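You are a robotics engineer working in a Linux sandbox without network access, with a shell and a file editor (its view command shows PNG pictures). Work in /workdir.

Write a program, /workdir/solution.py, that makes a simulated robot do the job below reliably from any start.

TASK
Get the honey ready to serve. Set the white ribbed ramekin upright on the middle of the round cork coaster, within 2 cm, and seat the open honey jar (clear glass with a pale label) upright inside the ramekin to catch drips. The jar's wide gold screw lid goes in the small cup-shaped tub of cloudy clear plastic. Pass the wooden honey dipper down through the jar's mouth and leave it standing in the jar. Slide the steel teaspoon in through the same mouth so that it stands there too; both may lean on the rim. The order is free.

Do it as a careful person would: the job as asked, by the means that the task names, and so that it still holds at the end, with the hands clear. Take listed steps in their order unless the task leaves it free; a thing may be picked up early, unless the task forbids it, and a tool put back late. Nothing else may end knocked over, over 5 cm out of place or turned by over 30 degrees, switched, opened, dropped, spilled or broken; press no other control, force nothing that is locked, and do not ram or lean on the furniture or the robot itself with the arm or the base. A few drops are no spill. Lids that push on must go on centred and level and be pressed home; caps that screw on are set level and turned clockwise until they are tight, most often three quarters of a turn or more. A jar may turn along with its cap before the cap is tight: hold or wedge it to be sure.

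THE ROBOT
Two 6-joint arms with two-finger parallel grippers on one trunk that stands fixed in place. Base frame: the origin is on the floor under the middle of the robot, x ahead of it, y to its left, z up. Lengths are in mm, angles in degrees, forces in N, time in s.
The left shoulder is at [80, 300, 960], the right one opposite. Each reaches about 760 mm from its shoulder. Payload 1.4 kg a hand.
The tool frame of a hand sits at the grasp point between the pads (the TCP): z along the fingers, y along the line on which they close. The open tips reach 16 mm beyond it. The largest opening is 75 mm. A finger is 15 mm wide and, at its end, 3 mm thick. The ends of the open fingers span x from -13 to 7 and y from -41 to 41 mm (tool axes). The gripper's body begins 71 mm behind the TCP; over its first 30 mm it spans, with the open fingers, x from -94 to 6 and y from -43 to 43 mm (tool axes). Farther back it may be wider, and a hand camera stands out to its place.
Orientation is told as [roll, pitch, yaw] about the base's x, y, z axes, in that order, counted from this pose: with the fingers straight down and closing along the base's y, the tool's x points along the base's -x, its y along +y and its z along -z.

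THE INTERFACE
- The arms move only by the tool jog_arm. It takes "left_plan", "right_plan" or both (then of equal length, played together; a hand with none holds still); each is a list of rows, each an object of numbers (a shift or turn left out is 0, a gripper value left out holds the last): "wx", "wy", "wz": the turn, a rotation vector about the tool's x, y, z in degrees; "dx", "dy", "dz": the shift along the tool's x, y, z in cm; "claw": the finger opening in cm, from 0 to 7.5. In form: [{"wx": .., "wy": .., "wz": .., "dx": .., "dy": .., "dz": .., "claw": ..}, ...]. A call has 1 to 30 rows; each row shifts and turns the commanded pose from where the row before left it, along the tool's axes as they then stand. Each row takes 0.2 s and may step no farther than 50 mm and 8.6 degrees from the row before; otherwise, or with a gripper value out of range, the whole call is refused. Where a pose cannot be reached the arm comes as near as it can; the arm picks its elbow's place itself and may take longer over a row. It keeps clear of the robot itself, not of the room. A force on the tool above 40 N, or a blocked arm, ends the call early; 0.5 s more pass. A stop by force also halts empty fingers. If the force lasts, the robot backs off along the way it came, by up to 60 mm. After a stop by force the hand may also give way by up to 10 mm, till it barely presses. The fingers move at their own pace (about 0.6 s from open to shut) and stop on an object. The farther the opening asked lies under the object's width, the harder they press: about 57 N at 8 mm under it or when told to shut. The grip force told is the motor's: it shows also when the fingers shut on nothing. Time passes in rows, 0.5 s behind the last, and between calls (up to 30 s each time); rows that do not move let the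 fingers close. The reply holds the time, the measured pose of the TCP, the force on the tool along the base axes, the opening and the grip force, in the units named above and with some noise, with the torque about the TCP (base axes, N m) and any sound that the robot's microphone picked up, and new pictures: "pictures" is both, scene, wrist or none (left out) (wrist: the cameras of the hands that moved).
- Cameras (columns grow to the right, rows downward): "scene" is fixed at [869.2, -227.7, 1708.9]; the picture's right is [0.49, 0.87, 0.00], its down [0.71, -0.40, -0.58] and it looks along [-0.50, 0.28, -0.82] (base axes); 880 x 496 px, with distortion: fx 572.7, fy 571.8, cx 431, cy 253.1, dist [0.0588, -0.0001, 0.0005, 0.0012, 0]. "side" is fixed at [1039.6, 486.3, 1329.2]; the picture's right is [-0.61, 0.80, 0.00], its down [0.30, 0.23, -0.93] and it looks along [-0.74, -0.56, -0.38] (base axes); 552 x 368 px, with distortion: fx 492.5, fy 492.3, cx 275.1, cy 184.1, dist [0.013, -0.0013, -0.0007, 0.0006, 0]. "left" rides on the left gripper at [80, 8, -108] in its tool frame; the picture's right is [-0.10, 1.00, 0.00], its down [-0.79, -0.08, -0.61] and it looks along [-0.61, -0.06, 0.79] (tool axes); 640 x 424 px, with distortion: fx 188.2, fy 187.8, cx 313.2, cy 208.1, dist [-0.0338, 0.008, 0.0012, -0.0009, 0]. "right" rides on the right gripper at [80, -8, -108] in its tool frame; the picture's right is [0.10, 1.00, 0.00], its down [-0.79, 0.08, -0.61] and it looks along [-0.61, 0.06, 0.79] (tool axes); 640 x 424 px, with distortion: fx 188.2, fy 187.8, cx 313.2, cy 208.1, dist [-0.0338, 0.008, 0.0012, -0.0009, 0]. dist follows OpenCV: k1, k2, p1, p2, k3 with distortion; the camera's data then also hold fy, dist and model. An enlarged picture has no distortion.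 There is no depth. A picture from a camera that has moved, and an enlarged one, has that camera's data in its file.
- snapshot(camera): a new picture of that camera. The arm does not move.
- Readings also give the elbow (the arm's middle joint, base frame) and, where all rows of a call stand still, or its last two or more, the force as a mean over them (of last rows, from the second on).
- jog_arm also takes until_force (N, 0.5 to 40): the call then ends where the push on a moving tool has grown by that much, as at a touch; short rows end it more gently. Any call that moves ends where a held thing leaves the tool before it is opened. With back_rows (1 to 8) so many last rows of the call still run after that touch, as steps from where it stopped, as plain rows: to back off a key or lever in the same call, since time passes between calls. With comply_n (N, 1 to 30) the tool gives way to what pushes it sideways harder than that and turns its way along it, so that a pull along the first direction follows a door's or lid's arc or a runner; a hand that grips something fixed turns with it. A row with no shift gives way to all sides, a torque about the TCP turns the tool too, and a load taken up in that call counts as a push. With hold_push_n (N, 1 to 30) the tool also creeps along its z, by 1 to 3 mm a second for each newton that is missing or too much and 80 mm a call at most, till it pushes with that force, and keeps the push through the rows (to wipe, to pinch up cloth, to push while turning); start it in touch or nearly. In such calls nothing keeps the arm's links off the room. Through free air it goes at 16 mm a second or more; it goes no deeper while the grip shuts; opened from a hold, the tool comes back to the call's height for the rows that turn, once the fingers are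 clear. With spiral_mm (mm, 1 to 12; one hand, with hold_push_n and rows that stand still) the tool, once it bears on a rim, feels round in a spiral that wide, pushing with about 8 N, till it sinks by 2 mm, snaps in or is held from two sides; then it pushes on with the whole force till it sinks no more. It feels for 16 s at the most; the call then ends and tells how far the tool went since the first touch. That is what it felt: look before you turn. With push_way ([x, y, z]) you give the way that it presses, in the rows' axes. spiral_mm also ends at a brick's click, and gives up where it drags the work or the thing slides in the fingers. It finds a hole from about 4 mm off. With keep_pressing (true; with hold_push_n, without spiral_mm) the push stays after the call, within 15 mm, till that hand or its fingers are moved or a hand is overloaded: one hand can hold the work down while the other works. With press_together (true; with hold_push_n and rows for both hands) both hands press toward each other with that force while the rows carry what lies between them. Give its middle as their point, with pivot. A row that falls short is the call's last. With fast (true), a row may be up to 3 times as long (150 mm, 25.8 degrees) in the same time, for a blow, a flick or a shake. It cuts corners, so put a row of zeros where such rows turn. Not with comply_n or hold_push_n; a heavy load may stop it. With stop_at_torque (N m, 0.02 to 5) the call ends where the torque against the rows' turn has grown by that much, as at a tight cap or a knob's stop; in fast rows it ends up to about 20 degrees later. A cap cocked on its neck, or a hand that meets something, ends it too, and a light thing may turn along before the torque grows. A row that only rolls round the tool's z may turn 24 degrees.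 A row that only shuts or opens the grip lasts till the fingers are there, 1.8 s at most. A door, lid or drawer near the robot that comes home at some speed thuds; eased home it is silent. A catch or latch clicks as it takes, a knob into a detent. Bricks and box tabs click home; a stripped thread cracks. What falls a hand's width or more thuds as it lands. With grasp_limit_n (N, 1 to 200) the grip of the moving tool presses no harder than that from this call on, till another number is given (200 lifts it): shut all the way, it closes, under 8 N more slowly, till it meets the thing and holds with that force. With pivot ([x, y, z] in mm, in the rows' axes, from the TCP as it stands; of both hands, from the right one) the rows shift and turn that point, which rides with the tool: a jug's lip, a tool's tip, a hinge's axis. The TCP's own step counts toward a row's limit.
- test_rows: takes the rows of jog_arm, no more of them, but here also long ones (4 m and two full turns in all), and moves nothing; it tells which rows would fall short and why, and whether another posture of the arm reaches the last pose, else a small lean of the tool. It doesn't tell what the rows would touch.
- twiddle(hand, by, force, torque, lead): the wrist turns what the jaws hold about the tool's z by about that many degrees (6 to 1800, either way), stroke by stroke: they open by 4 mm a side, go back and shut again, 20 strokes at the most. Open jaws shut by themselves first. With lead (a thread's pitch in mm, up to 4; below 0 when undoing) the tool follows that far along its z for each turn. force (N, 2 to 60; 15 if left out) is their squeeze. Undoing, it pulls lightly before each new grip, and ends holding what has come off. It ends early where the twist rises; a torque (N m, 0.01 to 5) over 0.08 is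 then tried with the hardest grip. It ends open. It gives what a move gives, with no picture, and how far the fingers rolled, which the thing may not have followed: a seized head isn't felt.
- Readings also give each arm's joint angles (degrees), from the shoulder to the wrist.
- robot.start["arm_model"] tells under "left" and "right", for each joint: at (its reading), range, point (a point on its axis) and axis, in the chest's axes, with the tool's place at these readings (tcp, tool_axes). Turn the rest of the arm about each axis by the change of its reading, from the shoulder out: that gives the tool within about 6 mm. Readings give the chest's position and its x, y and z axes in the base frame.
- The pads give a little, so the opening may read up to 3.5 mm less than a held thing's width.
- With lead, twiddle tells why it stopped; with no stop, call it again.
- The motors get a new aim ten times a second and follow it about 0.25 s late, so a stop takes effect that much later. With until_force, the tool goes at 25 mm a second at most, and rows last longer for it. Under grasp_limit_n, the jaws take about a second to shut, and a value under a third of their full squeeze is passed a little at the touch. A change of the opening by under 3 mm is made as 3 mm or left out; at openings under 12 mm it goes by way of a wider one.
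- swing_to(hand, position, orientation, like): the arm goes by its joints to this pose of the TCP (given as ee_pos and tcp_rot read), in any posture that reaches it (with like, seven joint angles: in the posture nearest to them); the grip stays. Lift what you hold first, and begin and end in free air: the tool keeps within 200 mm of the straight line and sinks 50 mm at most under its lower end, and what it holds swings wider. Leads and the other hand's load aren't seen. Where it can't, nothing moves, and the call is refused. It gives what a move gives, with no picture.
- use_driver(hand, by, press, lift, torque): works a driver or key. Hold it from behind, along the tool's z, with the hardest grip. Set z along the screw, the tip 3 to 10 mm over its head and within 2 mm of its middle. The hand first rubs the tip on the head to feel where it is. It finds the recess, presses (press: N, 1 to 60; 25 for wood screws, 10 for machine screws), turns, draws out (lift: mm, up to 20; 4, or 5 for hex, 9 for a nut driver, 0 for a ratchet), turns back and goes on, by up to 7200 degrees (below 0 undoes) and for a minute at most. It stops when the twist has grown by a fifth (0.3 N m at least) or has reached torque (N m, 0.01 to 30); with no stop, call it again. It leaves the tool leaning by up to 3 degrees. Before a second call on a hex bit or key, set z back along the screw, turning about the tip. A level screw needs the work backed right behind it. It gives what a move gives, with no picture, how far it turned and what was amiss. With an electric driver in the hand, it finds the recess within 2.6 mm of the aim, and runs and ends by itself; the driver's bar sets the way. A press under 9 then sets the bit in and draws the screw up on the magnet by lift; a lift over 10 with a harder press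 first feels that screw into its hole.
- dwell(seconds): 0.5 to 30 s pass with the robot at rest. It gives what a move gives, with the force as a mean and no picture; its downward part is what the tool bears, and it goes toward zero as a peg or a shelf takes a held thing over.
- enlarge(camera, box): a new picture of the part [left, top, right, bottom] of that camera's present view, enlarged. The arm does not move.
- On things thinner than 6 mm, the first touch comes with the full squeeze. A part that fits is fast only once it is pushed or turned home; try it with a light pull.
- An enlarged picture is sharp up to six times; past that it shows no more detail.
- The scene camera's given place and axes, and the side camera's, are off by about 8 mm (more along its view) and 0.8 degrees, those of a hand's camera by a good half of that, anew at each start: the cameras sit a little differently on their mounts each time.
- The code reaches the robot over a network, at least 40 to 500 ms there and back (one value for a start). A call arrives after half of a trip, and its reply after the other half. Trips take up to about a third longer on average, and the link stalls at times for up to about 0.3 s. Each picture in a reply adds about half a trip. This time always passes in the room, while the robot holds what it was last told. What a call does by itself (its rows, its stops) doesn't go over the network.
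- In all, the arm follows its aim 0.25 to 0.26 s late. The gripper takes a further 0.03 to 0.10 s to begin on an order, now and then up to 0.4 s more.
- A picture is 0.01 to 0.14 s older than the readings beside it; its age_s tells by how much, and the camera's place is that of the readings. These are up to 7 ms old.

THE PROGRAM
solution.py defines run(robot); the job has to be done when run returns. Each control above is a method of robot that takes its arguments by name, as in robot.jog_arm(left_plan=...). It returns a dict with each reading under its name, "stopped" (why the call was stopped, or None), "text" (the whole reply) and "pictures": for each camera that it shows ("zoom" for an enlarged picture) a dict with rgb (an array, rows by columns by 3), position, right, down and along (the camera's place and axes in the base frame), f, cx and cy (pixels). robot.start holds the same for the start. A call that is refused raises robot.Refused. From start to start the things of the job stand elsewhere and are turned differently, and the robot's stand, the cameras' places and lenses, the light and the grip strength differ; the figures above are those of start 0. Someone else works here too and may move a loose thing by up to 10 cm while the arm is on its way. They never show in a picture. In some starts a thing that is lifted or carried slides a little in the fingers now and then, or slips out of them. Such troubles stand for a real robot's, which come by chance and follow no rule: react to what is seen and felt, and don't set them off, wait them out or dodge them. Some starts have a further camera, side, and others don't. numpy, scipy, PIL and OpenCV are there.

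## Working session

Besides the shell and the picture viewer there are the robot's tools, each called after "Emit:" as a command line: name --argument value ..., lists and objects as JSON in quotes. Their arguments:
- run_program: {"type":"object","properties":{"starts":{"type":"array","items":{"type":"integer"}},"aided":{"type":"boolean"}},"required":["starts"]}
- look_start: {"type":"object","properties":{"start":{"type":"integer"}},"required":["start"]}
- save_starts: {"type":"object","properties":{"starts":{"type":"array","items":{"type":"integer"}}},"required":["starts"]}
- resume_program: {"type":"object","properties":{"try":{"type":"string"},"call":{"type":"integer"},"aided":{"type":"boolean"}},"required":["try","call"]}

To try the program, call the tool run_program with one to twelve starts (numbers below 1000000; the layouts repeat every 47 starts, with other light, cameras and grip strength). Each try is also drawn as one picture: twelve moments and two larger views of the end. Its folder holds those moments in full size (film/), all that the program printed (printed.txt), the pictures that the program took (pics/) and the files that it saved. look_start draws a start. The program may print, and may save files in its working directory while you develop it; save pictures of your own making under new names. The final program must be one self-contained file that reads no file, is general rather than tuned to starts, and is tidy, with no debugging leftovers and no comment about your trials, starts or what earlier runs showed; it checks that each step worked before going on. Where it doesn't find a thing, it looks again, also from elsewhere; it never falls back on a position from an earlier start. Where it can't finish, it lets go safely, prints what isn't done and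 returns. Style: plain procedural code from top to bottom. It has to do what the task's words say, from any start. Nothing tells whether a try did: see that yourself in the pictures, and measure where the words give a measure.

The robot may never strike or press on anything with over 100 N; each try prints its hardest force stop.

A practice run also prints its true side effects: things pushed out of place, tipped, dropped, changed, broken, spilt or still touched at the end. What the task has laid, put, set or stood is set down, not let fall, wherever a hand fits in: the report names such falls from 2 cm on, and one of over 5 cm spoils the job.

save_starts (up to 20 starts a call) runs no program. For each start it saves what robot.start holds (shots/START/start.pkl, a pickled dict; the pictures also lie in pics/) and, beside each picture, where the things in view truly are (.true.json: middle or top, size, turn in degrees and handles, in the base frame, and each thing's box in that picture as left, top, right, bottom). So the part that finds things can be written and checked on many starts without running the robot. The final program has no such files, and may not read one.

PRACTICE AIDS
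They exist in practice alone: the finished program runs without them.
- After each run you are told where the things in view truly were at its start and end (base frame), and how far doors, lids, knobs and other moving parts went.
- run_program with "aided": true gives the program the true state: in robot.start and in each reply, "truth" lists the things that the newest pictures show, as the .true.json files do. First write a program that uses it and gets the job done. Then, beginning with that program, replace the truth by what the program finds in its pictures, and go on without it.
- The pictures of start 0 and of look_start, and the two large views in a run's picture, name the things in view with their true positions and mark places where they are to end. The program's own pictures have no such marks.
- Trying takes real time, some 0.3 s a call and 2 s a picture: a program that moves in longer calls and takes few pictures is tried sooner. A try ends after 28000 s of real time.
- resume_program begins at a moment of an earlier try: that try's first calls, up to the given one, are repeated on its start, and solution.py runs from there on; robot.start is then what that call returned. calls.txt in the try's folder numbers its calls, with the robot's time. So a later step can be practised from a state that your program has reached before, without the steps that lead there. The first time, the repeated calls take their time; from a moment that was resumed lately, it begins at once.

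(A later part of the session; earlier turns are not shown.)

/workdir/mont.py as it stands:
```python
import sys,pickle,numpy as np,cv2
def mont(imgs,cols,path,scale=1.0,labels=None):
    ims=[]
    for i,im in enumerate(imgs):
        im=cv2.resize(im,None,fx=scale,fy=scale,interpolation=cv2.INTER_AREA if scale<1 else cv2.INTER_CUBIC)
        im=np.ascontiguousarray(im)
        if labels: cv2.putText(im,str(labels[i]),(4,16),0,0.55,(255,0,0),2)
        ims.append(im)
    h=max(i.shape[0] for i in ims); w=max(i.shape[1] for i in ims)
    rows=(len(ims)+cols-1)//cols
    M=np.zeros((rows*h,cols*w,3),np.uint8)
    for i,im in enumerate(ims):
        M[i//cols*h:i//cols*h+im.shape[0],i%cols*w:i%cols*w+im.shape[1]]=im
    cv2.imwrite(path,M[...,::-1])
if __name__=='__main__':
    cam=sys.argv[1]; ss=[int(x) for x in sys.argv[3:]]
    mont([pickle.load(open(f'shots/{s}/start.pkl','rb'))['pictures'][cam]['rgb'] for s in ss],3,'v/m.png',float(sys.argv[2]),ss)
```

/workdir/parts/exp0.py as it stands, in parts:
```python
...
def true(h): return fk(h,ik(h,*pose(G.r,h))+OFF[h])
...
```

```bash
cd /workdir; cat src/g_finding.py src/h_planning.py; cat exp.py lib.py t6.py
```

```text
# ---------------------------------------------------------------- finding the things

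# Scores from which a close picture counts as showing a thing; the easiest things come first.
SHOWS = {'coaster': 0.66, 'dipper': 0.55, 'lid': 0.6, 'ramekin': 0.6, 'jar': 0.48, 'spoon': 0.6, 'tub': 0.47}
WORK_LOW, WORK_HIGH = np.array([310.0, -480.0]), np.array([830.0, 520.0])
WORK_AREA = np.array([(x, y, COUNTER + z) for x in (330, 800) for y in (-430, 480) for z in (0, 90)])
HAND_BOX = [150, 20, 480, 238]  # the part of a hand's picture that shows the counter and the fingertips


def fixed_cameras(job):
    return [camera for camera in job.mount if camera not in SIDE]


def rise_of(name, pose):
    return pose[2, 3] - on_counter(name, 0, 0)[2, 3]


def spot(view, name, pose, reach):
    """The best (pose, score) for a thing at rest within reach of this pose."""
    if view is None:
        return pose, 0.0
    return likely_places(view, name, pose[:2, 3] - reach, pose[:2, 3] + reach, 2, rise_of(name, pose))[0]


def put_on_map(job, name, pose):
    """Notes a thing's new place, which earlier sightings say nothing about."""
    job.places[name] = pose
    job.mark.pop(name, None)


def is_free(job, name, pose):
    return clearance(job, np.eye(4), thing_balls(name, pose), (name, 'counter')) > -12


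def search(job, name, views):
    """Looks for a thing all over the counter in these views, and then closely at the likeliest places."""
    places = [(score, view, pose) for view in views for pose, score in likely_places(view, name, WORK_LOW, WORK_HIGH, 7)]
    places = sorted((place for place in places if is_free(job, name, place[2])), key=lambda place: -place[0])
    for _, view, pose in places[:5]:
        view = take_view(job, view['camera'], surroundings(name, pose, 35))
        pose, score = spot(view, name, pose, 25)
        if score > SHOWS[name] and is_free(job, name, pose):
            put_on_map(job, name, pose)
            note_sighting(job, view, name, pose)
            return True
    return False


def sight_all(job, view, reach):
    """Notes where a view shows each thing that is on the map."""
    for name in job.mark:
        pose, score = spot(view, name, job.places[name], reach)
        if score > SHOWS[name]:
            note_sighting(job, view, name, pose)
    if job.sightings:
        calibrate(job)


def look_round(job, hand, target):
    """Has a hand look at a point from three sides: to calibrate the arm, and for things not yet found."""
    views = []
    for yaw, tilt, roll, back in ((0, 45, 0, 240), (-15, 45, -55, 215), (15, 55, 55, 230)):
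        for farther in range(0, 200, 30):
            pose = shift(target) @ hand_pose(heading(target - shoulder(hand)) + yaw, tilt + farther / 10) @ spin(Z, roll)
            pose = pose @ shift(-35, 0, -back - farther)
            if joint_room(joint_angles(hand, pose)) > 8 and clearance(job, pose, hand_balls(75)) > 40:
                swing(job, hand, joint_angles(hand, pose))
                views.append(take_view(job, hand, [target], HAND_BOX))
                sight_all(job, views[-1], 30 if sum(s[0] == hand for s in job.sightings) > 3 else 75)
                views[-1]['pose'] = camera_pose(job, hand, views[-1]['q'])
                for name in SHOWS:
                    if name not in job.places:
                        search(job, name, views[-1:])
                break
    if views:
        measure_fingers(job, hand, views)
    park(job, hand)


def look_at(job, camera, name, reach, share_of_score=1.0):
    """Looks closely at a thing at rest and corrects its place. Returns how far that moved it, or None if unseen."""
    before = job.places[name]
    view = take_view(job, camera, surroundings(name, before, reach + 10))
    pose, score = spot(view, name, before, reach)
    if score < SHOWS[name] * share_of_score:
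        return None
    moved = length(pose[:3, 3] - before[:3, 3])
    if moved > 6:
        put_on_map(job, name, pose)
    job.places[name] = pose
    note_sighting(job, view, name, pose)
    calibrate(job)
    view['pose'] = camera_pose(job, camera, view['q'])
    job.places[name] = refine([view], name, pose, [2, 2, 0, 0, 0, 1.5 * (name in UTENSILS)])[0]
    return moved


# ---------------------------------------------------------------- planning grasps

# For each thing: where it goes, the opening to take it with, the grip force and the opening read when it is held.
INTO = {'ramekin': 'coaster', 'jar': 'ramekin', 'lid': 'tub', 'dipper': 'jar', 'spoon': 'jar'}
OPENING = {'ramekin': 34, 'jar': 75, 'lid': 75, 'dipper': 28, 'spoon': 26}
GRIP_FORCE = {'ramekin': 50, 'jar': 40, 'lid': 22, 'dipper': 35, 'spoon': 35}
HELD_WIDTH = {'ramekin': (3, 11), 'jar': (47, 59), 'lid': (54, 63), 'dipper': (3, 12), 'spoon': (1, 11)}
HOVER = {'ramekin': 22, 'jar': 50, 'lid': 14, 'dipper': 106, 'spoon': 106}  # height above its goal to come in at
LIFT, BACK = 25, 55
NO_WAY = 1e4


def tip_drop(tilt):
    """How far the fingertips reach below the grasp point."""
    return 16 * np.cos(np.radians(tilt)) + 6 * np.sin(np.radians(tilt))


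def grasps(name):
    """Tool poses, in a thing's own frame, to take it by, and what each costs."""
    if name == 'ramekin':  # by its wall
        found = [(shift(0, y, 39) @ hand_pose(0, tilt), ((tilt - 45) / 10) ** 2) for y in (-41, 41) for tilt in range(33, 61, 3)]
    elif name == 'jar':  # by its neck
        found = [(shift(0, 0, 79 + tip_drop(tilt)) @ hand_pose(0, tilt), ((tilt - 58) / 12) ** 2) for tilt in range(44, 80, 4)]
    elif name == 'lid':  # across its sides
        found = [(shift(-6, 0, 2 + tip_drop(tilt)) @ hand_pose(0, tilt), ((tilt - 38) / 12) ** 2) for tilt in range(20, 50, 4)]
    else:  # by the handle, with the fingertips
        found = [(shift(x, 0, z) @ spin(Z, roll) @ spin(Y, 90 + lean) @ spin(Z, flip) @ shift(0, 0, -12),
                  (roll / bearable) ** 2 + (lean / 20) ** 2 + (z > -40))
                 for x, z, bearable in ((3.5, -45, 6), (-1.5, -15, 12)) if name == 'spoon'
                 for roll in (-34, -24, -16, -8, 0, 8, 16, 24, 34) if abs(roll) < 3 * bearable
                 for lean in (-40, -30, -20, -10, 0, 10, 20, 30, 40) for flip in (0, 180)]
        found += [(shift(0, 0, z) @ spin(Z, roll) @ spin(Y, 90 + lean) @ spin(Z, flip) @ shift(0, 0, -11),
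                   (roll / bearable) ** 2 + (lean / 20) ** 2 + (z > -40))
                  for z, bearable in ((-45, 10), (5, 14)) if name == 'dipper'
                  for roll in (-34, -24, -16, -8, 0, 8, 16, 24, 34) if abs(roll) < 3 * bearable
                  for lean in (-40, -30, -20, -10, 0, 10, 20, 30, 40) for flip in (0, 180)]
    return np.array([pose for pose, _ in found]), np.array([cost for _, cost in found])


def turned(pose):
    """A round thing's pose in all its turns."""
    return pose[..., None, :, :] @ spin(Z, np.arange(0, 360, 6.0))


def reach_cost(job, hand, name, tools, lift, touching=()):
    """How awkward these tool poses are, with the way up from them and the way back."""
    poses = np.stack([tools, shift(UP * lift) @ tools, tools @ shift(0, 0, -BACK)])
    q = joint_angles(hand, poses)
    room = joint_room(q).min(0)
    cost = np.where(room > 3, (np.maximum(16 - room, 0) / 5) ** 2 + (q[0, ..., 4] / 30) ** 2 + (q[0, ..., 5] / 100) ** 2, NO_WAY)
    able = cost < NO_WAY
    if able.any():
        balls = hand_balls(OPENING[name])
        finger_gap = clearance(job, poses[:, able], balls[:-len(BODY)], (name, 'counter', *touching)).min(0)
        body_gap = clearance(job, poses[:, able], BODY, (name,)).min(0)
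        cost[able] += (np.maximum(12 - finger_gap, 0) / 5) ** 2 + (np.maximum(28 - body_gap, 0) / 9) ** 2
        cost[able] += NO_WAY * ((finger_gap < 2) | (body_gap < 6))
    return cost


def goals(job, name, hand):
    """Poses in which a hand could let a thing go at its destination, and what each costs."""
    seat = job.places[INTO[name]][:3, 3]
    if name == 'lid':  # the fingers are too wide for the tub and stay just above its rim
        tilts = np.array([0, 8, 16, 24, 32])
        poses = turned(shift(seat + UP * (HEIGHT['tub'] + 2)))[:, None] @ spin(Y, -tilts)
        return poses.reshape(-1, 4, 4), np.tile((tilts / 12) ** 2, len(poses))
    seat = shift(seat + UP * FLOOR[INTO[name]])
    if name not in UTENSILS:
        return turned(seat), np.zeros(len(turned(seat)))
    leans = np.array([0, 8, 16] if name == 'dipper' else [0, 6])
    toward = spin(Z, heading(seat[:3, 3] - shoulder(hand)))
    poses = turned(seat @ toward @ shift(0.8 * leans, 0, 0) @ spin(Y, 180 - leans) @ shift(0, 0, -70))
    return poses.reshape(-1, 4, 4), np.repeat(((leans - leans.mean()) / 8) ** 2, poses.shape[1])


def goal_cost(job, hand, name, poses, held):
    """Cost of bringing a thing, held by these grasps, to these poses at its destination."""
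    return reach_cost(job, hand, name, poses[:, None] @ held, HOVER[name], () if name in UTENSILS else (INTO[name],))


def ways_to_take(job, name, starts):
    """Cost of taking a thing straight to its destination, for each hand, start and grasp."""
    held, dislike = grasps(name)
    costs = []
    for hand in SIDE:
        poses, extra = goals(job, name, hand)
        onward = (goal_cost(job, hand, name, poses, held) + extra[:, None]).min(0) + dislike
        cost = np.full((len(starts), len(held)), NO_WAY)
        useful = onward < NO_WAY
        cost[:, useful] = reach_cost(job, hand, name, starts[:, None] @ held[useful], LIFT) + onward[useful]
        costs.append(cost)
    return np.array(costs)


def free_places(job, name):
    """Poses in which a thing could be put down on bare counter, among the things as they first stood."""
    x, y = (a.ravel() for a in np.meshgrid(np.arange(WORK_LOW[0], WORK_HIGH[0], 30), np.arange(WORK_LOW[1], WORK_HIGH[1], 30)))
    poses = on_counter(name, x[:, None], y[:, None], np.arange(0, 360, 20.0) if name in UTENSILS else 0).reshape(-1, 4, 4)
    balls = thing_balls(name, np.eye(4))
    outside = job.known_counter[:, :2] @ np.swapaxes(apply(poses, balls[:, :3])[..., :2], -1, -2) + job.known_counter[:, 2:]
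    gap = np.minimum(clearance(job, poses, balls, (name, 'counter')), 45)
    keep = (outside.max((1, 2)) < 0) & (gap > 20)
    poses, gap = poses[keep], gap[keep]
    floor = ([[7, y, z] for y in (-25, 0, 25) for z in range(-80, 81, 20)] if name in UTENSILS else
             [[r * np.cos(a), r * np.sin(a), 0] for r in (20, 40, 60) for a in np.arange(12) * np.pi / 6])
    bare = np.max([sample(view['bare'], *pixels(view, poses, floor)) for view in job.overviews], axis=0).mean(-1)
    here = length(poses[:, :3, 3] - job.places[name][:3, 3])
    return poses[bare > 0.85], (((45 - gap) / 12) ** 2 + 20 * (1 - bare) + here / 200)[bare > 0.85]


def plan(job, name):
    """The best way to move a thing on: to its destination, or else to where it can be taken better."""
    held, dislike = grasps(name)
    starts = job.places[name][None] if name in UTENSILS else turned(job.places[name])
    cost = ways_to_take(job, name, starts)
    stop = None
    if cost.min() > 9:
        stops, extra = free_places(job, name)
        stops = stops[:, None] if name in UTENSILS else turned(stops)
        onward = ways_to_take(job, name, stops.reshape(-1, 4, 4)).min((0, 2)).reshape(stops.shape[:2]).min(1) + extra
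        best = np.argsort(onward)[:80 if name in UTENSILS else 12]
        stops, onward = stops[best].reshape(-1, 4, 4), np.repeat(onward[best], stops.shape[1])
        put = np.array([reach_cost(job, hand, name, stops[:, None] @ held, LIFT) + onward[:, None] for hand in SIDE])
        take = np.array([reach_cost(job, hand, name, starts[:, None] @ held, LIFT) for hand in SIDE])
        via = take + put.min(1, keepdims=True, initial=NO_WAY) + dislike
        if 0.5 * via.min() + 5 < cost.min():
            cost = via
            h, _, g = np.unravel_index(cost.argmin(), cost.shape)
            stop = stops[put[h, :, g].argmin()]
    h, s, g = np.unravel_index(cost.argmin(), cost.shape)
    return SimpleNamespace(name=name, hand=list(SIDE)[h], grasp=inverse(job.places[name]) @ starts[s] @ held[g],
                           held=held[g], stop=stop, cost=cost.min())
import pickle
def run(robot):
    job = SimpleNamespace(robot=robot, reply=robot.start, arm={}, places={}, held=None, joint_error={h: np.zeros(6) for h in SIDE})
    pics=robot.start['pictures']
    job.mount={c:(inverse(read_pose(robot.start,c)) if c in SIDE else np.eye(4))@stated_pose(p) for c,p in pics.items()}
    job.camera_error={c:np.zeros(6) for c in pics}
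    for h in SIDE:
        restart_command(job,h); T=tool(job,h); glide(job,h,shift(-35,0,max(1000-T[2,3],0))@T,25); park(job,h)
    D={'truth':robot.start['truth'],'pics':[],'hand':[],'mount':job.mount}
    area=np.array([(x,y,z) for x in (330,800) for y in (-430,480) for z in (900,990)],float)
    real=robot.enlarge
    class R:
        start=robot.start; jog_arm=robot.jog_arm
        def enlarge(**k):
            r=real(**k); D['pics'].append((tag,k['camera'],r['pictures']['zoom'],r.get('truth'))); return r
    job.robot=R
    TN={'ramekin':'ramekin','coaster':'coaster','jar':'honey jar','lid':'lid','tub':'clear plastic tub','dipper':'honey dipper','spoon':'teaspoon'}
    tag='all'
    for c in ('scene','side'):
        take_view(job,c,area)
    tr=[o for p in D['pics'] for o in (p[3] or [])]+robot.start['truth']
    for n in TN:
        o=[o for o in tr if o['name']==TN[n] and 'centre' in o and 'size' in o][0]; job.places[n]=on_counter(n,*o['centre'][:2],o['yaw'])
    D['places']=job.places
    for n in ('tub','jar','spoon'):
        tag=n
        for c in ('scene','side'): take_view(job,c,surroundings(n,job.places[n],60))
    tag='hand'
    c=np.mean([job.places[n][:3,3] for n in ('ramekin','coaster','jar','lid')],0)
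    for h in SIDE:
        for yaw,tilt,roll,d in ((0,45,0,240),(-15,45,-55,200),(15,55,55,220)):
            T=shift(c)@hand_pose(heading(c-shoulder(h))+yaw,tilt)@spin(Z,roll)@shift(-35,0,-d); q=joint_angles(h,T)
            print(h,q.round(),joint_room(q).round(),clearance(job,T,hand_balls(75)).round())
            if joint_room(q)<3: continue
            swing(job,h,q); take_view(job,h,[c],[150,20,480,238])
        park(job,h)
    pickle.dump(D,open('d.pkl','wb'))
import pickle,json,glob,time,sys
for f in sorted(glob.glob('/workdir/src/[a-z]_*.py')): exec(compile(open(f).read(),f,'exec'))
from mont import mont
np.set_printoptions(precision=2,suppress=True,linewidth=200)
TN={'ramekin':'ramekin','coaster':'coaster','jar':'honey jar','lid':'lid','tub':'clear plastic tub','dipper':'honey dipper','spoon':'teaspoon'}
def nominal(p):
    T=shift(p['position']); T[:3,:3]=Rotation.from_matrix(np.array([p['right'],p['down'],p['along']]).T).as_matrix(); return T
def undist(p):
    if 'dist' not in p: return p
    K=np.array([[p['f'],0,p['cx']],[0,p['fy'],p['cy']],[0,0,1]]); K2=K.copy(); K2[1,1]=p['f']
    q=dict(p); q['rgb']=cv2.undistort(p['rgb'],K,np.array(p['dist']),None,K2); del q['dist']; return q
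def tru(things,n):
    o=[o for o in things if o['name']==TN[n] and 'centre' in o and 'size' in o]
    return on_counter(n,*o[0]['centre'][:2],o[0]['yaw']) if o else None
def draw(im,view,name,pose,col=(255,0,0),r=1):
    eye=inverse(pose)[:3]@view['pose'][:,3]
    if name!='spoon': pose=pose@spin(Z,np.degrees(np.arctan2(eye[1],eye[0])))
    for u,v in zip(*pixels(view,pose,outline(name,length(eye[:2]))[0])):
        if abs(u)<5e3 and abs(v)<5e3: cv2.circle(im,(int(round(u)),int(round(v))),r,col,-1)
    return im
from lib import *
from scipy.spatial import ConvexHull
def layout(s):
    th=[o for f in glob.glob(f'shots/{s}/pics/*.true.json') for o in json.load(open(f))['things']]
    return {n:tru(th,n) for n in TN if tru(th,n) is not None}
if __name__=='__main__':
  for s in range(int(sys.argv[1]),int(sys.argv[2])):
    job=SimpleNamespace(places=layout(s),held=None); t0=time.time()
    job.known_counter=ConvexHull(np.concatenate([thing_balls(n,p)[:,:2] for n,p in job.places.items()])).equations
    v={'pose':shift(550,0,2000)@spin(Y,180),'lens':np.array([[100,0,100],[0,100,100],[0,0,1.]]),'bare':np.ones((200,200),np.float32)}; job.overviews=[v]
    line=f'{s:2d} '
    for n in ('lid','ramekin','jar','dipper','spoon'):
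        if n not in job.places: line+=f'{n[:3]} ?|'; continue
        for k in range(3):
            p=plan(job,n); T=job.places[n]@p.grasp
            line+=f"{n[:3]} {p.hand[0]} {p.cost:.0f} t{angle_between(T[:3,Z],-UP):.0f}"+(f" a{angle_between(p.held[:3,Z],UP):.0f} b{np.degrees(np.arcsin(abs(T[2,Y]))):.0f}" if n in UTENSILS else '')+('>' if p.stop is not None else '|')
            if p.stop is None: break
            job.places[n]=p.stop
        if n in UTENSILS: del job.places[n]
        else: job.places[n]=shift(job.places[INTO[n]][:3,3]+UP*FLOOR[INTO[n]])
    print(line,f'{time.time()-t0:.0f}s',flush=True)
```

View /workdir/start0/pics/000_scene.png

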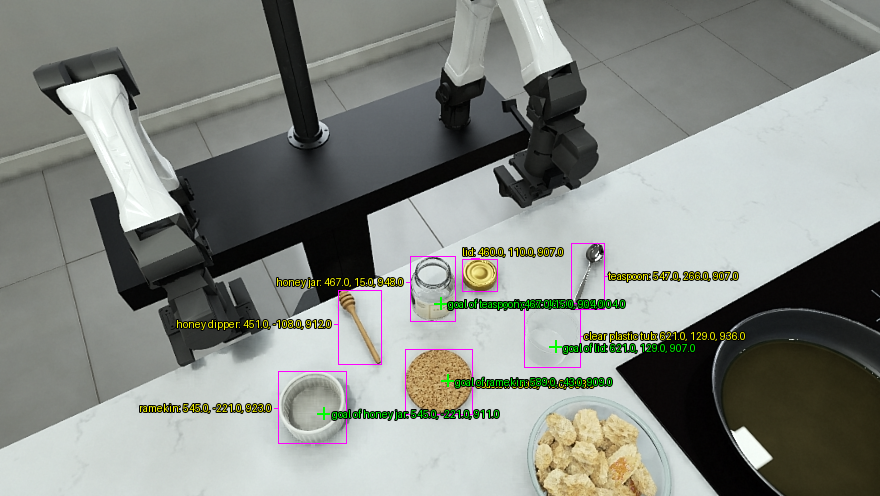

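```bash
cd /workdir; cat tr.py mont.py; python tr.py 2>&1 | head -60; python -c "
import json
d=json.load(open('shots/0/pics/000_scene.true.json'))
for o in d['things']: print(o)
"
```

```text
import json,sys,glob,os
names=['ramekin','coaster','honey jar','lid','clear plastic tub','honey dipper','teaspoon']
other=set()
for s in sorted(int(x) for x in os.listdir('shots')):
    t=json.load(open(f'shots/{s}/pics/000_scene.true.json'))['things']
    d={o['name']:o for o in t if 'centre' in o and 'size' in o}
    for o in t:
        if o['name'] not in names or 'size' not in o: other.add((o['name'],'size' in o))
    line=f'{s:2d} '+('S' if os.path.exists(f'shots/{s}/pics/000_side.png') else '-')
    for n in names:
        if n in d:
            o=d[n]; line+=f" {n[-3:]}:{o['centre'][0]:.0f},{o['centre'][1]:.0f}"+(f",{o['yaw']:.0f}" if n in names[-2:] else '')+('' if 'box' in o else '!')
        else: line+=f' {n[-3:]}:??'
    print(line, d['lid']['foot_top_z'])
print(other)
import sys,pickle,numpy as np,cv2
def mont(imgs,cols,path,scale=1.0,labels=None):
    ims=[]
    for i,im in enumerate(imgs):
        im=cv2.resize(im,None,fx=scale,fy=scale,interpolation=cv2.INTER_AREA if scale<1 else cv2.INTER_CUBIC)
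        im=np.ascontiguousarray(im)
        if labels: cv2.putText(im,str(labels[i]),(4,16),0,0.55,(255,0,0),2)
        ims.append(im)
    h=max(i.shape[0] for i in ims); w=max(i.shape[1] for i in ims)
    rows=(len(ims)+cols-1)//cols
    M=np.zeros((rows*h,cols*w,3),np.uint8)
    for i,im in enumerate(ims):
        M[i//cols*h:i//cols*h+im.shape[0],i%cols*w:i%cols*w+im.shape[1]]=im
    cv2.imwrite(path,M[...,::-1])
if __name__=='__main__':
    cam=sys.argv[1]; ss=[int(x) for x in sys.argv[3:]]
    mont([pickle.load(open(f'shots/{s}/start.pkl','rb'))['pictures'][cam]['rgb'] for s in ss],3,'v/m.png',float(sys.argv[2]),ss)
 0 S kin:545,-221 ter:589,-43 jar:467,15 lid:460,110 tub:621,129 per:451,-108,179 oon:547,266,125 [900.0, 914.0]
 1 S kin:651,-302 ter:726,-164 jar:528,-119 lid:560,10 tub:715,-20 per:521,-264,-87 oon:635,255,35 [900.0, 914.0]
 2 S kin:662,-315 ter:691,-116 jar:516,-103 lid:560,10 tub:685,77 per:542,-236,69 oon:671,184,-177 [900.0, 914.0]
 3 S kin:706,-158 ter:645,-24 jar:514,-5 lid:560,110 tub:722,104 per:587,-288,-129 oon:555,350,30 [900.0, 914.0]
 4 S kin:630,-187 ter:511,-5 jar:412,-130 lid:460,110 tub:583,194 per:439,-253,-122 oon:558,297,-167 [900.0, 914.0]
 5 S kin:582,-197 ter:616,-34 jar:452,-33 lid:460,110 tub:570,110 per:441,-240,-108 oon:522,363,57 [900.0, 914.0]
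 6 S kin:629,-230 ter:583,-43 jar:424,-51 lid:460,60 tub:570,89 per:439,-173,176 oon:421,171,41 [900.0, 914.0]
 7 S kin:554,-200 ter:602,-13 jar:419,12 lid:460,110 tub:553,124 per:457,-79,11 oon:455,341,179 [900.0, 914.0]
 8 S kin:566,-163 ter:563,-30 jar:443,-41 lid:460,110 tub:604,92 per:465,-170,69 oon:463,220,-28 [900.0, 914.0]
 9 S kin:551,-189 ter:623,-37 jar:491,10 lid:460,110 tub:612,135 per:441,-260,-68 oon:478,288,40 [900.0, 914.0]
10 S kin:608,-207 ter:610,-75 jar:493,-55 lid:460,110 tub:602,242 per:394,-75,-95 oon:463,232,103 [900.0, 914.0]
11 S kin:534,-119 ter:620,36 jar:495,36 lid:460,160 tub:567,163 per:450,-100,-90 oon:614,307,-143 [900.0, 914.0]
12 S kin:537,-158 ter:546,43 jar:410,44 lid:410,160 tub:578,185 per:421,-137,-120 oon:504,295,-16 [900.0, 914.0]
13 S kin:563,-205 ter:603,-25 jar:464,-43 lid:460,110 tub:533,217 per:448,-211,-102 oon:405,276,-69 [900.0, 914.0]
14 S kin:616,-202 ter:623,-46 jar:449,-25 lid:460,110 tub:601,214 per:445,-129,158 oon:495,275,-103 [900.0, 914.0]
15 S kin:598,-151 ter:600,53 jar:447,-106 lid:460,110 tub:617,199 per:441,-233,24 oon:523,348,151 [900.0, 914.0]
16 S kin:600,-173 ter:610,-40 jar:442,-4 lid:460,110 tub:594,93 per:400,-150,-108 oon:460,331,52 [900.0, 914.0]
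17 S kin:548,-165 ter:610,30 jar:475,-30 lid:460,110 tub:581,229 per:453,-259,174 oon:491,355,2 [900.0, 914.0]
18 S kin:606,-205 ter:605,-35 jar:457,-16 lid:460,110 tub:583,182 per:482,-172,93 oon:580,315,134 [900.0, 914.0]
19 S kin:565,-215 ter:595,-65 jar:461,-40 lid:460,110 tub:603,197 per:468,-259,85 oon:609,309,-16 [900.0, 914.0]
20 S kin:580,-155 ter:614,-20 jar:496,-24 lid:460,110 tub:578,216 per:464,-230,113 oon:546,347,-142 [900.0, 914.0]
21 S kin:637,-191 ter:686,-67 jar:515,-8 lid:560,110 tub:708,96 per:594,-58,-90 oon:692,249,57 [900.0, 914.0]
22 S kin:563,-153 ter:580,-1 jar:453,49 lid:460,160 tub:627,119 per:419,-100,-58 oon:578,321,146 [900.0, 914.0]
23 S kin:593,-157 ter:623,-28 jar:467,-2 lid:460,110 tub:597,173 per:399,-195,88 oon:603,319,-83 [900.0, 914.0]
24 S kin:536,-196 ter:576,-55 jar:446,-19 lid:460,110 tub:581,74 per:412,-211,118 oon:614,195,94 [900.0, 914.0]
25 S kin:618,-242 ter:593,-92 jar:420,-67 lid:460,60 tub:573,45 per:410,-280,69 oon:423,217,139 [900.0, 914.0]
26 S kin:635,-176 ter:691,72 jar:519,-1 lid:560,110 tub:726,244 per:514,-241,72 oon:522,287,86 [900.0, 914.0]
27 S kin:631,-199 ter:598,-51 jar:458,-10 lid:460,110 tub:585,185 per:462,-140,107 oon:428,207,-7 [900.0, 914.0]
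28 S kin:623,-166 ter:595,-7 jar:433,-11 lid:460,110 tub:568,119 per:419,-145,50 oon:540,213,10 [900.0, 914.0]
29 S kin:595,-249 ter:604,-29 jar:443,-36 lid:460,60 tub:619,147 per:534,-129,-7 oon:497,333,-114 [900.0, 914.0]
30 S kin:548,-186 ter:603,36 jar:465,4 lid:460,110 tub:591,242 per:429,-141,107 oon:462,230,117 [900.0, 914.0]
31 S kin:615,-267 ter:580,-69 jar:418,-60 lid:460,60 tub:616,166 per:414,-306,-65 oon:505,313,-103 [900.0, 914.0]
32 S kin:624,-161 ter:583,-33 jar:461,17 lid:460,110 tub:628,164 per:462,-293,-4 oon:582,301,33 [900.0, 914.0]
33 S kin:623,-180 ter:629,-24 jar:494,-71 lid:460,110 tub:555,106 per:442,-183,163 oon:466,261,106 [900.0, 914.0]
34 S kin:603,-162 ter:576,-31 jar:431,6 lid:460,110 tub:615,128 per:479,-199,103 oon:448,233,-20 [900.0, 914.0]
35 S kin:566,-204 ter:618,-66 jar:436,10 lid:460,110 tub:614,137 per:438,-146,91 oon:426,289,-109 [900.0, 914.0]
36 S kin:631,-197 ter:573,75 jar:498,-81 lid:460,110 tub:600,245 per:444,-168,178 oon:443,359,121 [900.0, 914.0]
37 S kin:615,-208 ter:618,-56 jar:421,-54 lid:460,60 tub:627,143 per:443,-234,121 oon:436,145,15 [900.0, 914.0]
38 S kin:552,-255 ter:578,-68 jar:445,-63 lid:460,60 tub:543,41 per:404,-262,-94 oon:460,215,159 [900.0, 914.0]
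39 S kin:612,-199 ter:614,-9 jar:450,0 lid:460,110 tub:555,150 per:432,-293,-149 oon:498,302,-46 [900.0, 914.0]
40 S kin:600,-132 ter:569,84 jar:408,32 lid:460,160 tub:610,222 per:430,-61,-150 oon:469,406,10 [900.0, 914.0]
41 S kin:594,-182 ter:586,-37 jar:425,13 lid:460,110 tub:623,114 per:434,-239,-3 oon:564,252,76 [900.0, 914.0]
42 S kin:543,-213 ter:574,-75 jar:420,-39 lid:410,110 tub:514,112 per:369,-275,-45 oon:456,315,50 [900.0, 914.0]
43 S kin:592,-270 ter:600,-86 jar:482,-24 lid:460,60 tub:627,126 per:433,-318,175 oon:439,249,-101 [900.0, 914.0]
44 S kin:617,-255 ter:570,-110 jar:430,-138 lid:460,60 tub:580,98 per:424,-305,-29 oon:448,231,-88 [900.0, 914.0]
45 S kin:528,-136 ter:609,-1 jar:484,33 lid:460,160 tub:596,253 per:459,-218,178 oon:456,353,79 [900.0, 914.0]
46 S kin:589,-272 ter:593,-92 jar:481,-98 lid:460,60 tub:597,43 per:433,-214,51! oon:596,168,116 [900.0, 914.0]
47 S kin:545,-221 ter:589,-43 jar:467,15 lid:460,110 tub:621,129 per:451,-108,179 oon:547,266,125 [900.0, 914.0]
48 S kin:651,-302 ter:726,-164 jar:528,-119 lid:560,10 tub:715,-20 per:521,-264,-87 oon:635,255,35 [900.0, 914.0]
49 S kin:662,-315 ter:691,-116 jar:516,-103 lid:560,10 tub:685,77 per:542,-236,69 oon:671,184,-177 [900.0, 914.0]
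50 S kin:706,-158 ter:645,-24 jar:514,-5 lid:560,110 tub:722,104 per:587,-288,-129 oon:555,350,30 [900.0, 914.0]
51 S kin:630,-187 ter:511,-5 jar:412,-130 lid:460,110 tub:583,194 per:439,-253,-122 oon:558,297,-167 [900.0, 914.0]
52 S kin:582,-197 ter:616,-34 jar:452,-33 lid:460,110 tub:570,110 per:441,-240,-108 oon:522,363,57 [900.0, 914.0]
53 S kin:629,-230 ter:583,-43 jar:424,-51 lid:460,60 tub:570,89 per:439,-173,176 oon:421,171,41 [900.0, 914.0]
54 S kin:554,-200 ter:602,-13 jar:419,12 lid:460,110 tub:553,124 per:457,-79,11 oon:455,341,179 [900.0, 914.0]
55 S kin:566,-163 ter:563,-30 jar:443,-41 lid:460,110 tub:604,92 per:465,-170,69 oon:463,220,-28 [900.0, 914.0]
56 S kin:551,-189 ter:623,-37 jar:491,10 lid:460,110 tub:612,135 per:441,-260,-68 oon:478,288,40 [900.0, 914.0]
57 S kin:608,-207 ter:610,-75 jar:493,-55 lid:460,110 tub:602,242 per:394,-75,-95 oon:463,232,103 [900.0, 914.0]
58 S kin:534,-119 ter:620,36 jar:495,36 lid:460,160 tub:567,163 per:450,-100,-90 oon:614,307,-143 [900.0, 914.0]
59 S kin:537,-158 ter:546,43 jar:410,44 lid:410,160 tub:578,185 per:421,-137,-120 oon:504,295,-16 [900.0, 914.0]
{'name': 'ramekin', 'centre': [545.0, -221.0, 923.0], 'size': [90.0, 88.0, 46.0], 'yaw': -89.0, 'tilt': 0, 'foot_top_z': [900.0, 946.0], 'box': [278, 371, 346, 443]}
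{'name': 'coaster', 'centre': [589.0, -43.0, 903.0], 'size': [100.0, 100.0, 6.0], 'yaw': 84.0, 'tilt': 0, 'foot_top_z': [900.0, 906.0], 'box': [405, 349, 472, 414]}
{'name': 'honey jar', 'centre': [467.0, 15.0, 948.0], 'size': [70.0, 70.0, 96.0], 'yaw': 106.0, 'tilt': 0, 'foot_top_z': [900.0, 996.0], 'box': [410, 256, 455, 321]}
{'name': 'lid', 'centre': [460.0, 110.0, 907.0], 'size': [60.0, 59.0, 14.0], 'yaw': -90.0, 'tilt': 0, 'foot_top_z': [900.0, 914.0], 'box': [462, 259, 497, 291]}
{'name': 'clear plastic tub', 'centre': [621.0, 129.0, 936.0], 'size': [76.0, 74.0, 72.0], 'yaw': 76.0, 'tilt': 0, 'foot_top_z': [900.0, 972.0], 'box': [524, 303, 580, 367]}
{'name': 'honey dipper', 'centre': [451.0, -108.0, 912.0], 'size': [140.0, 24.0, 24.0], 'yaw': 179.0, 'tilt': 0, 'foot_top_z': [900.0, 924.0], 'box': [338, 290, 381, 364]}
{'name': 'honey jar', 'top': [467.0, 15.0, 904.0], 'size': [48.0, 48.0], 'yaw': 106.0}
{'name': 'teaspoon', 'centre': [547.0, 266.0, 907.0], 'size': [140.0, 29.0, 14.0], 'yaw': 125.0, 'tilt': 0, 'foot_top_z': [900.0, 914.0], 'handles': [[558.0, 250.0, 907.0]], 'box': [571, 243, 604, 309]}
{'name': 'parsley sprig', 'centre': [662.0, -378.0, 909.0], 'size': [107.0, 30.0, 17.0], 'yaw': 94.0, 'tilt': 0, 'foot_top_z': [900.0, 917.0]}
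{'name': 'parsley sprig', 'centre': [712.0, -335.0, 909.0], 'size': [113.0, 34.0, 17.0], 'yaw': 86.0, 'tilt': 0, 'foot_top_z': [900.0, 917.0]}
```

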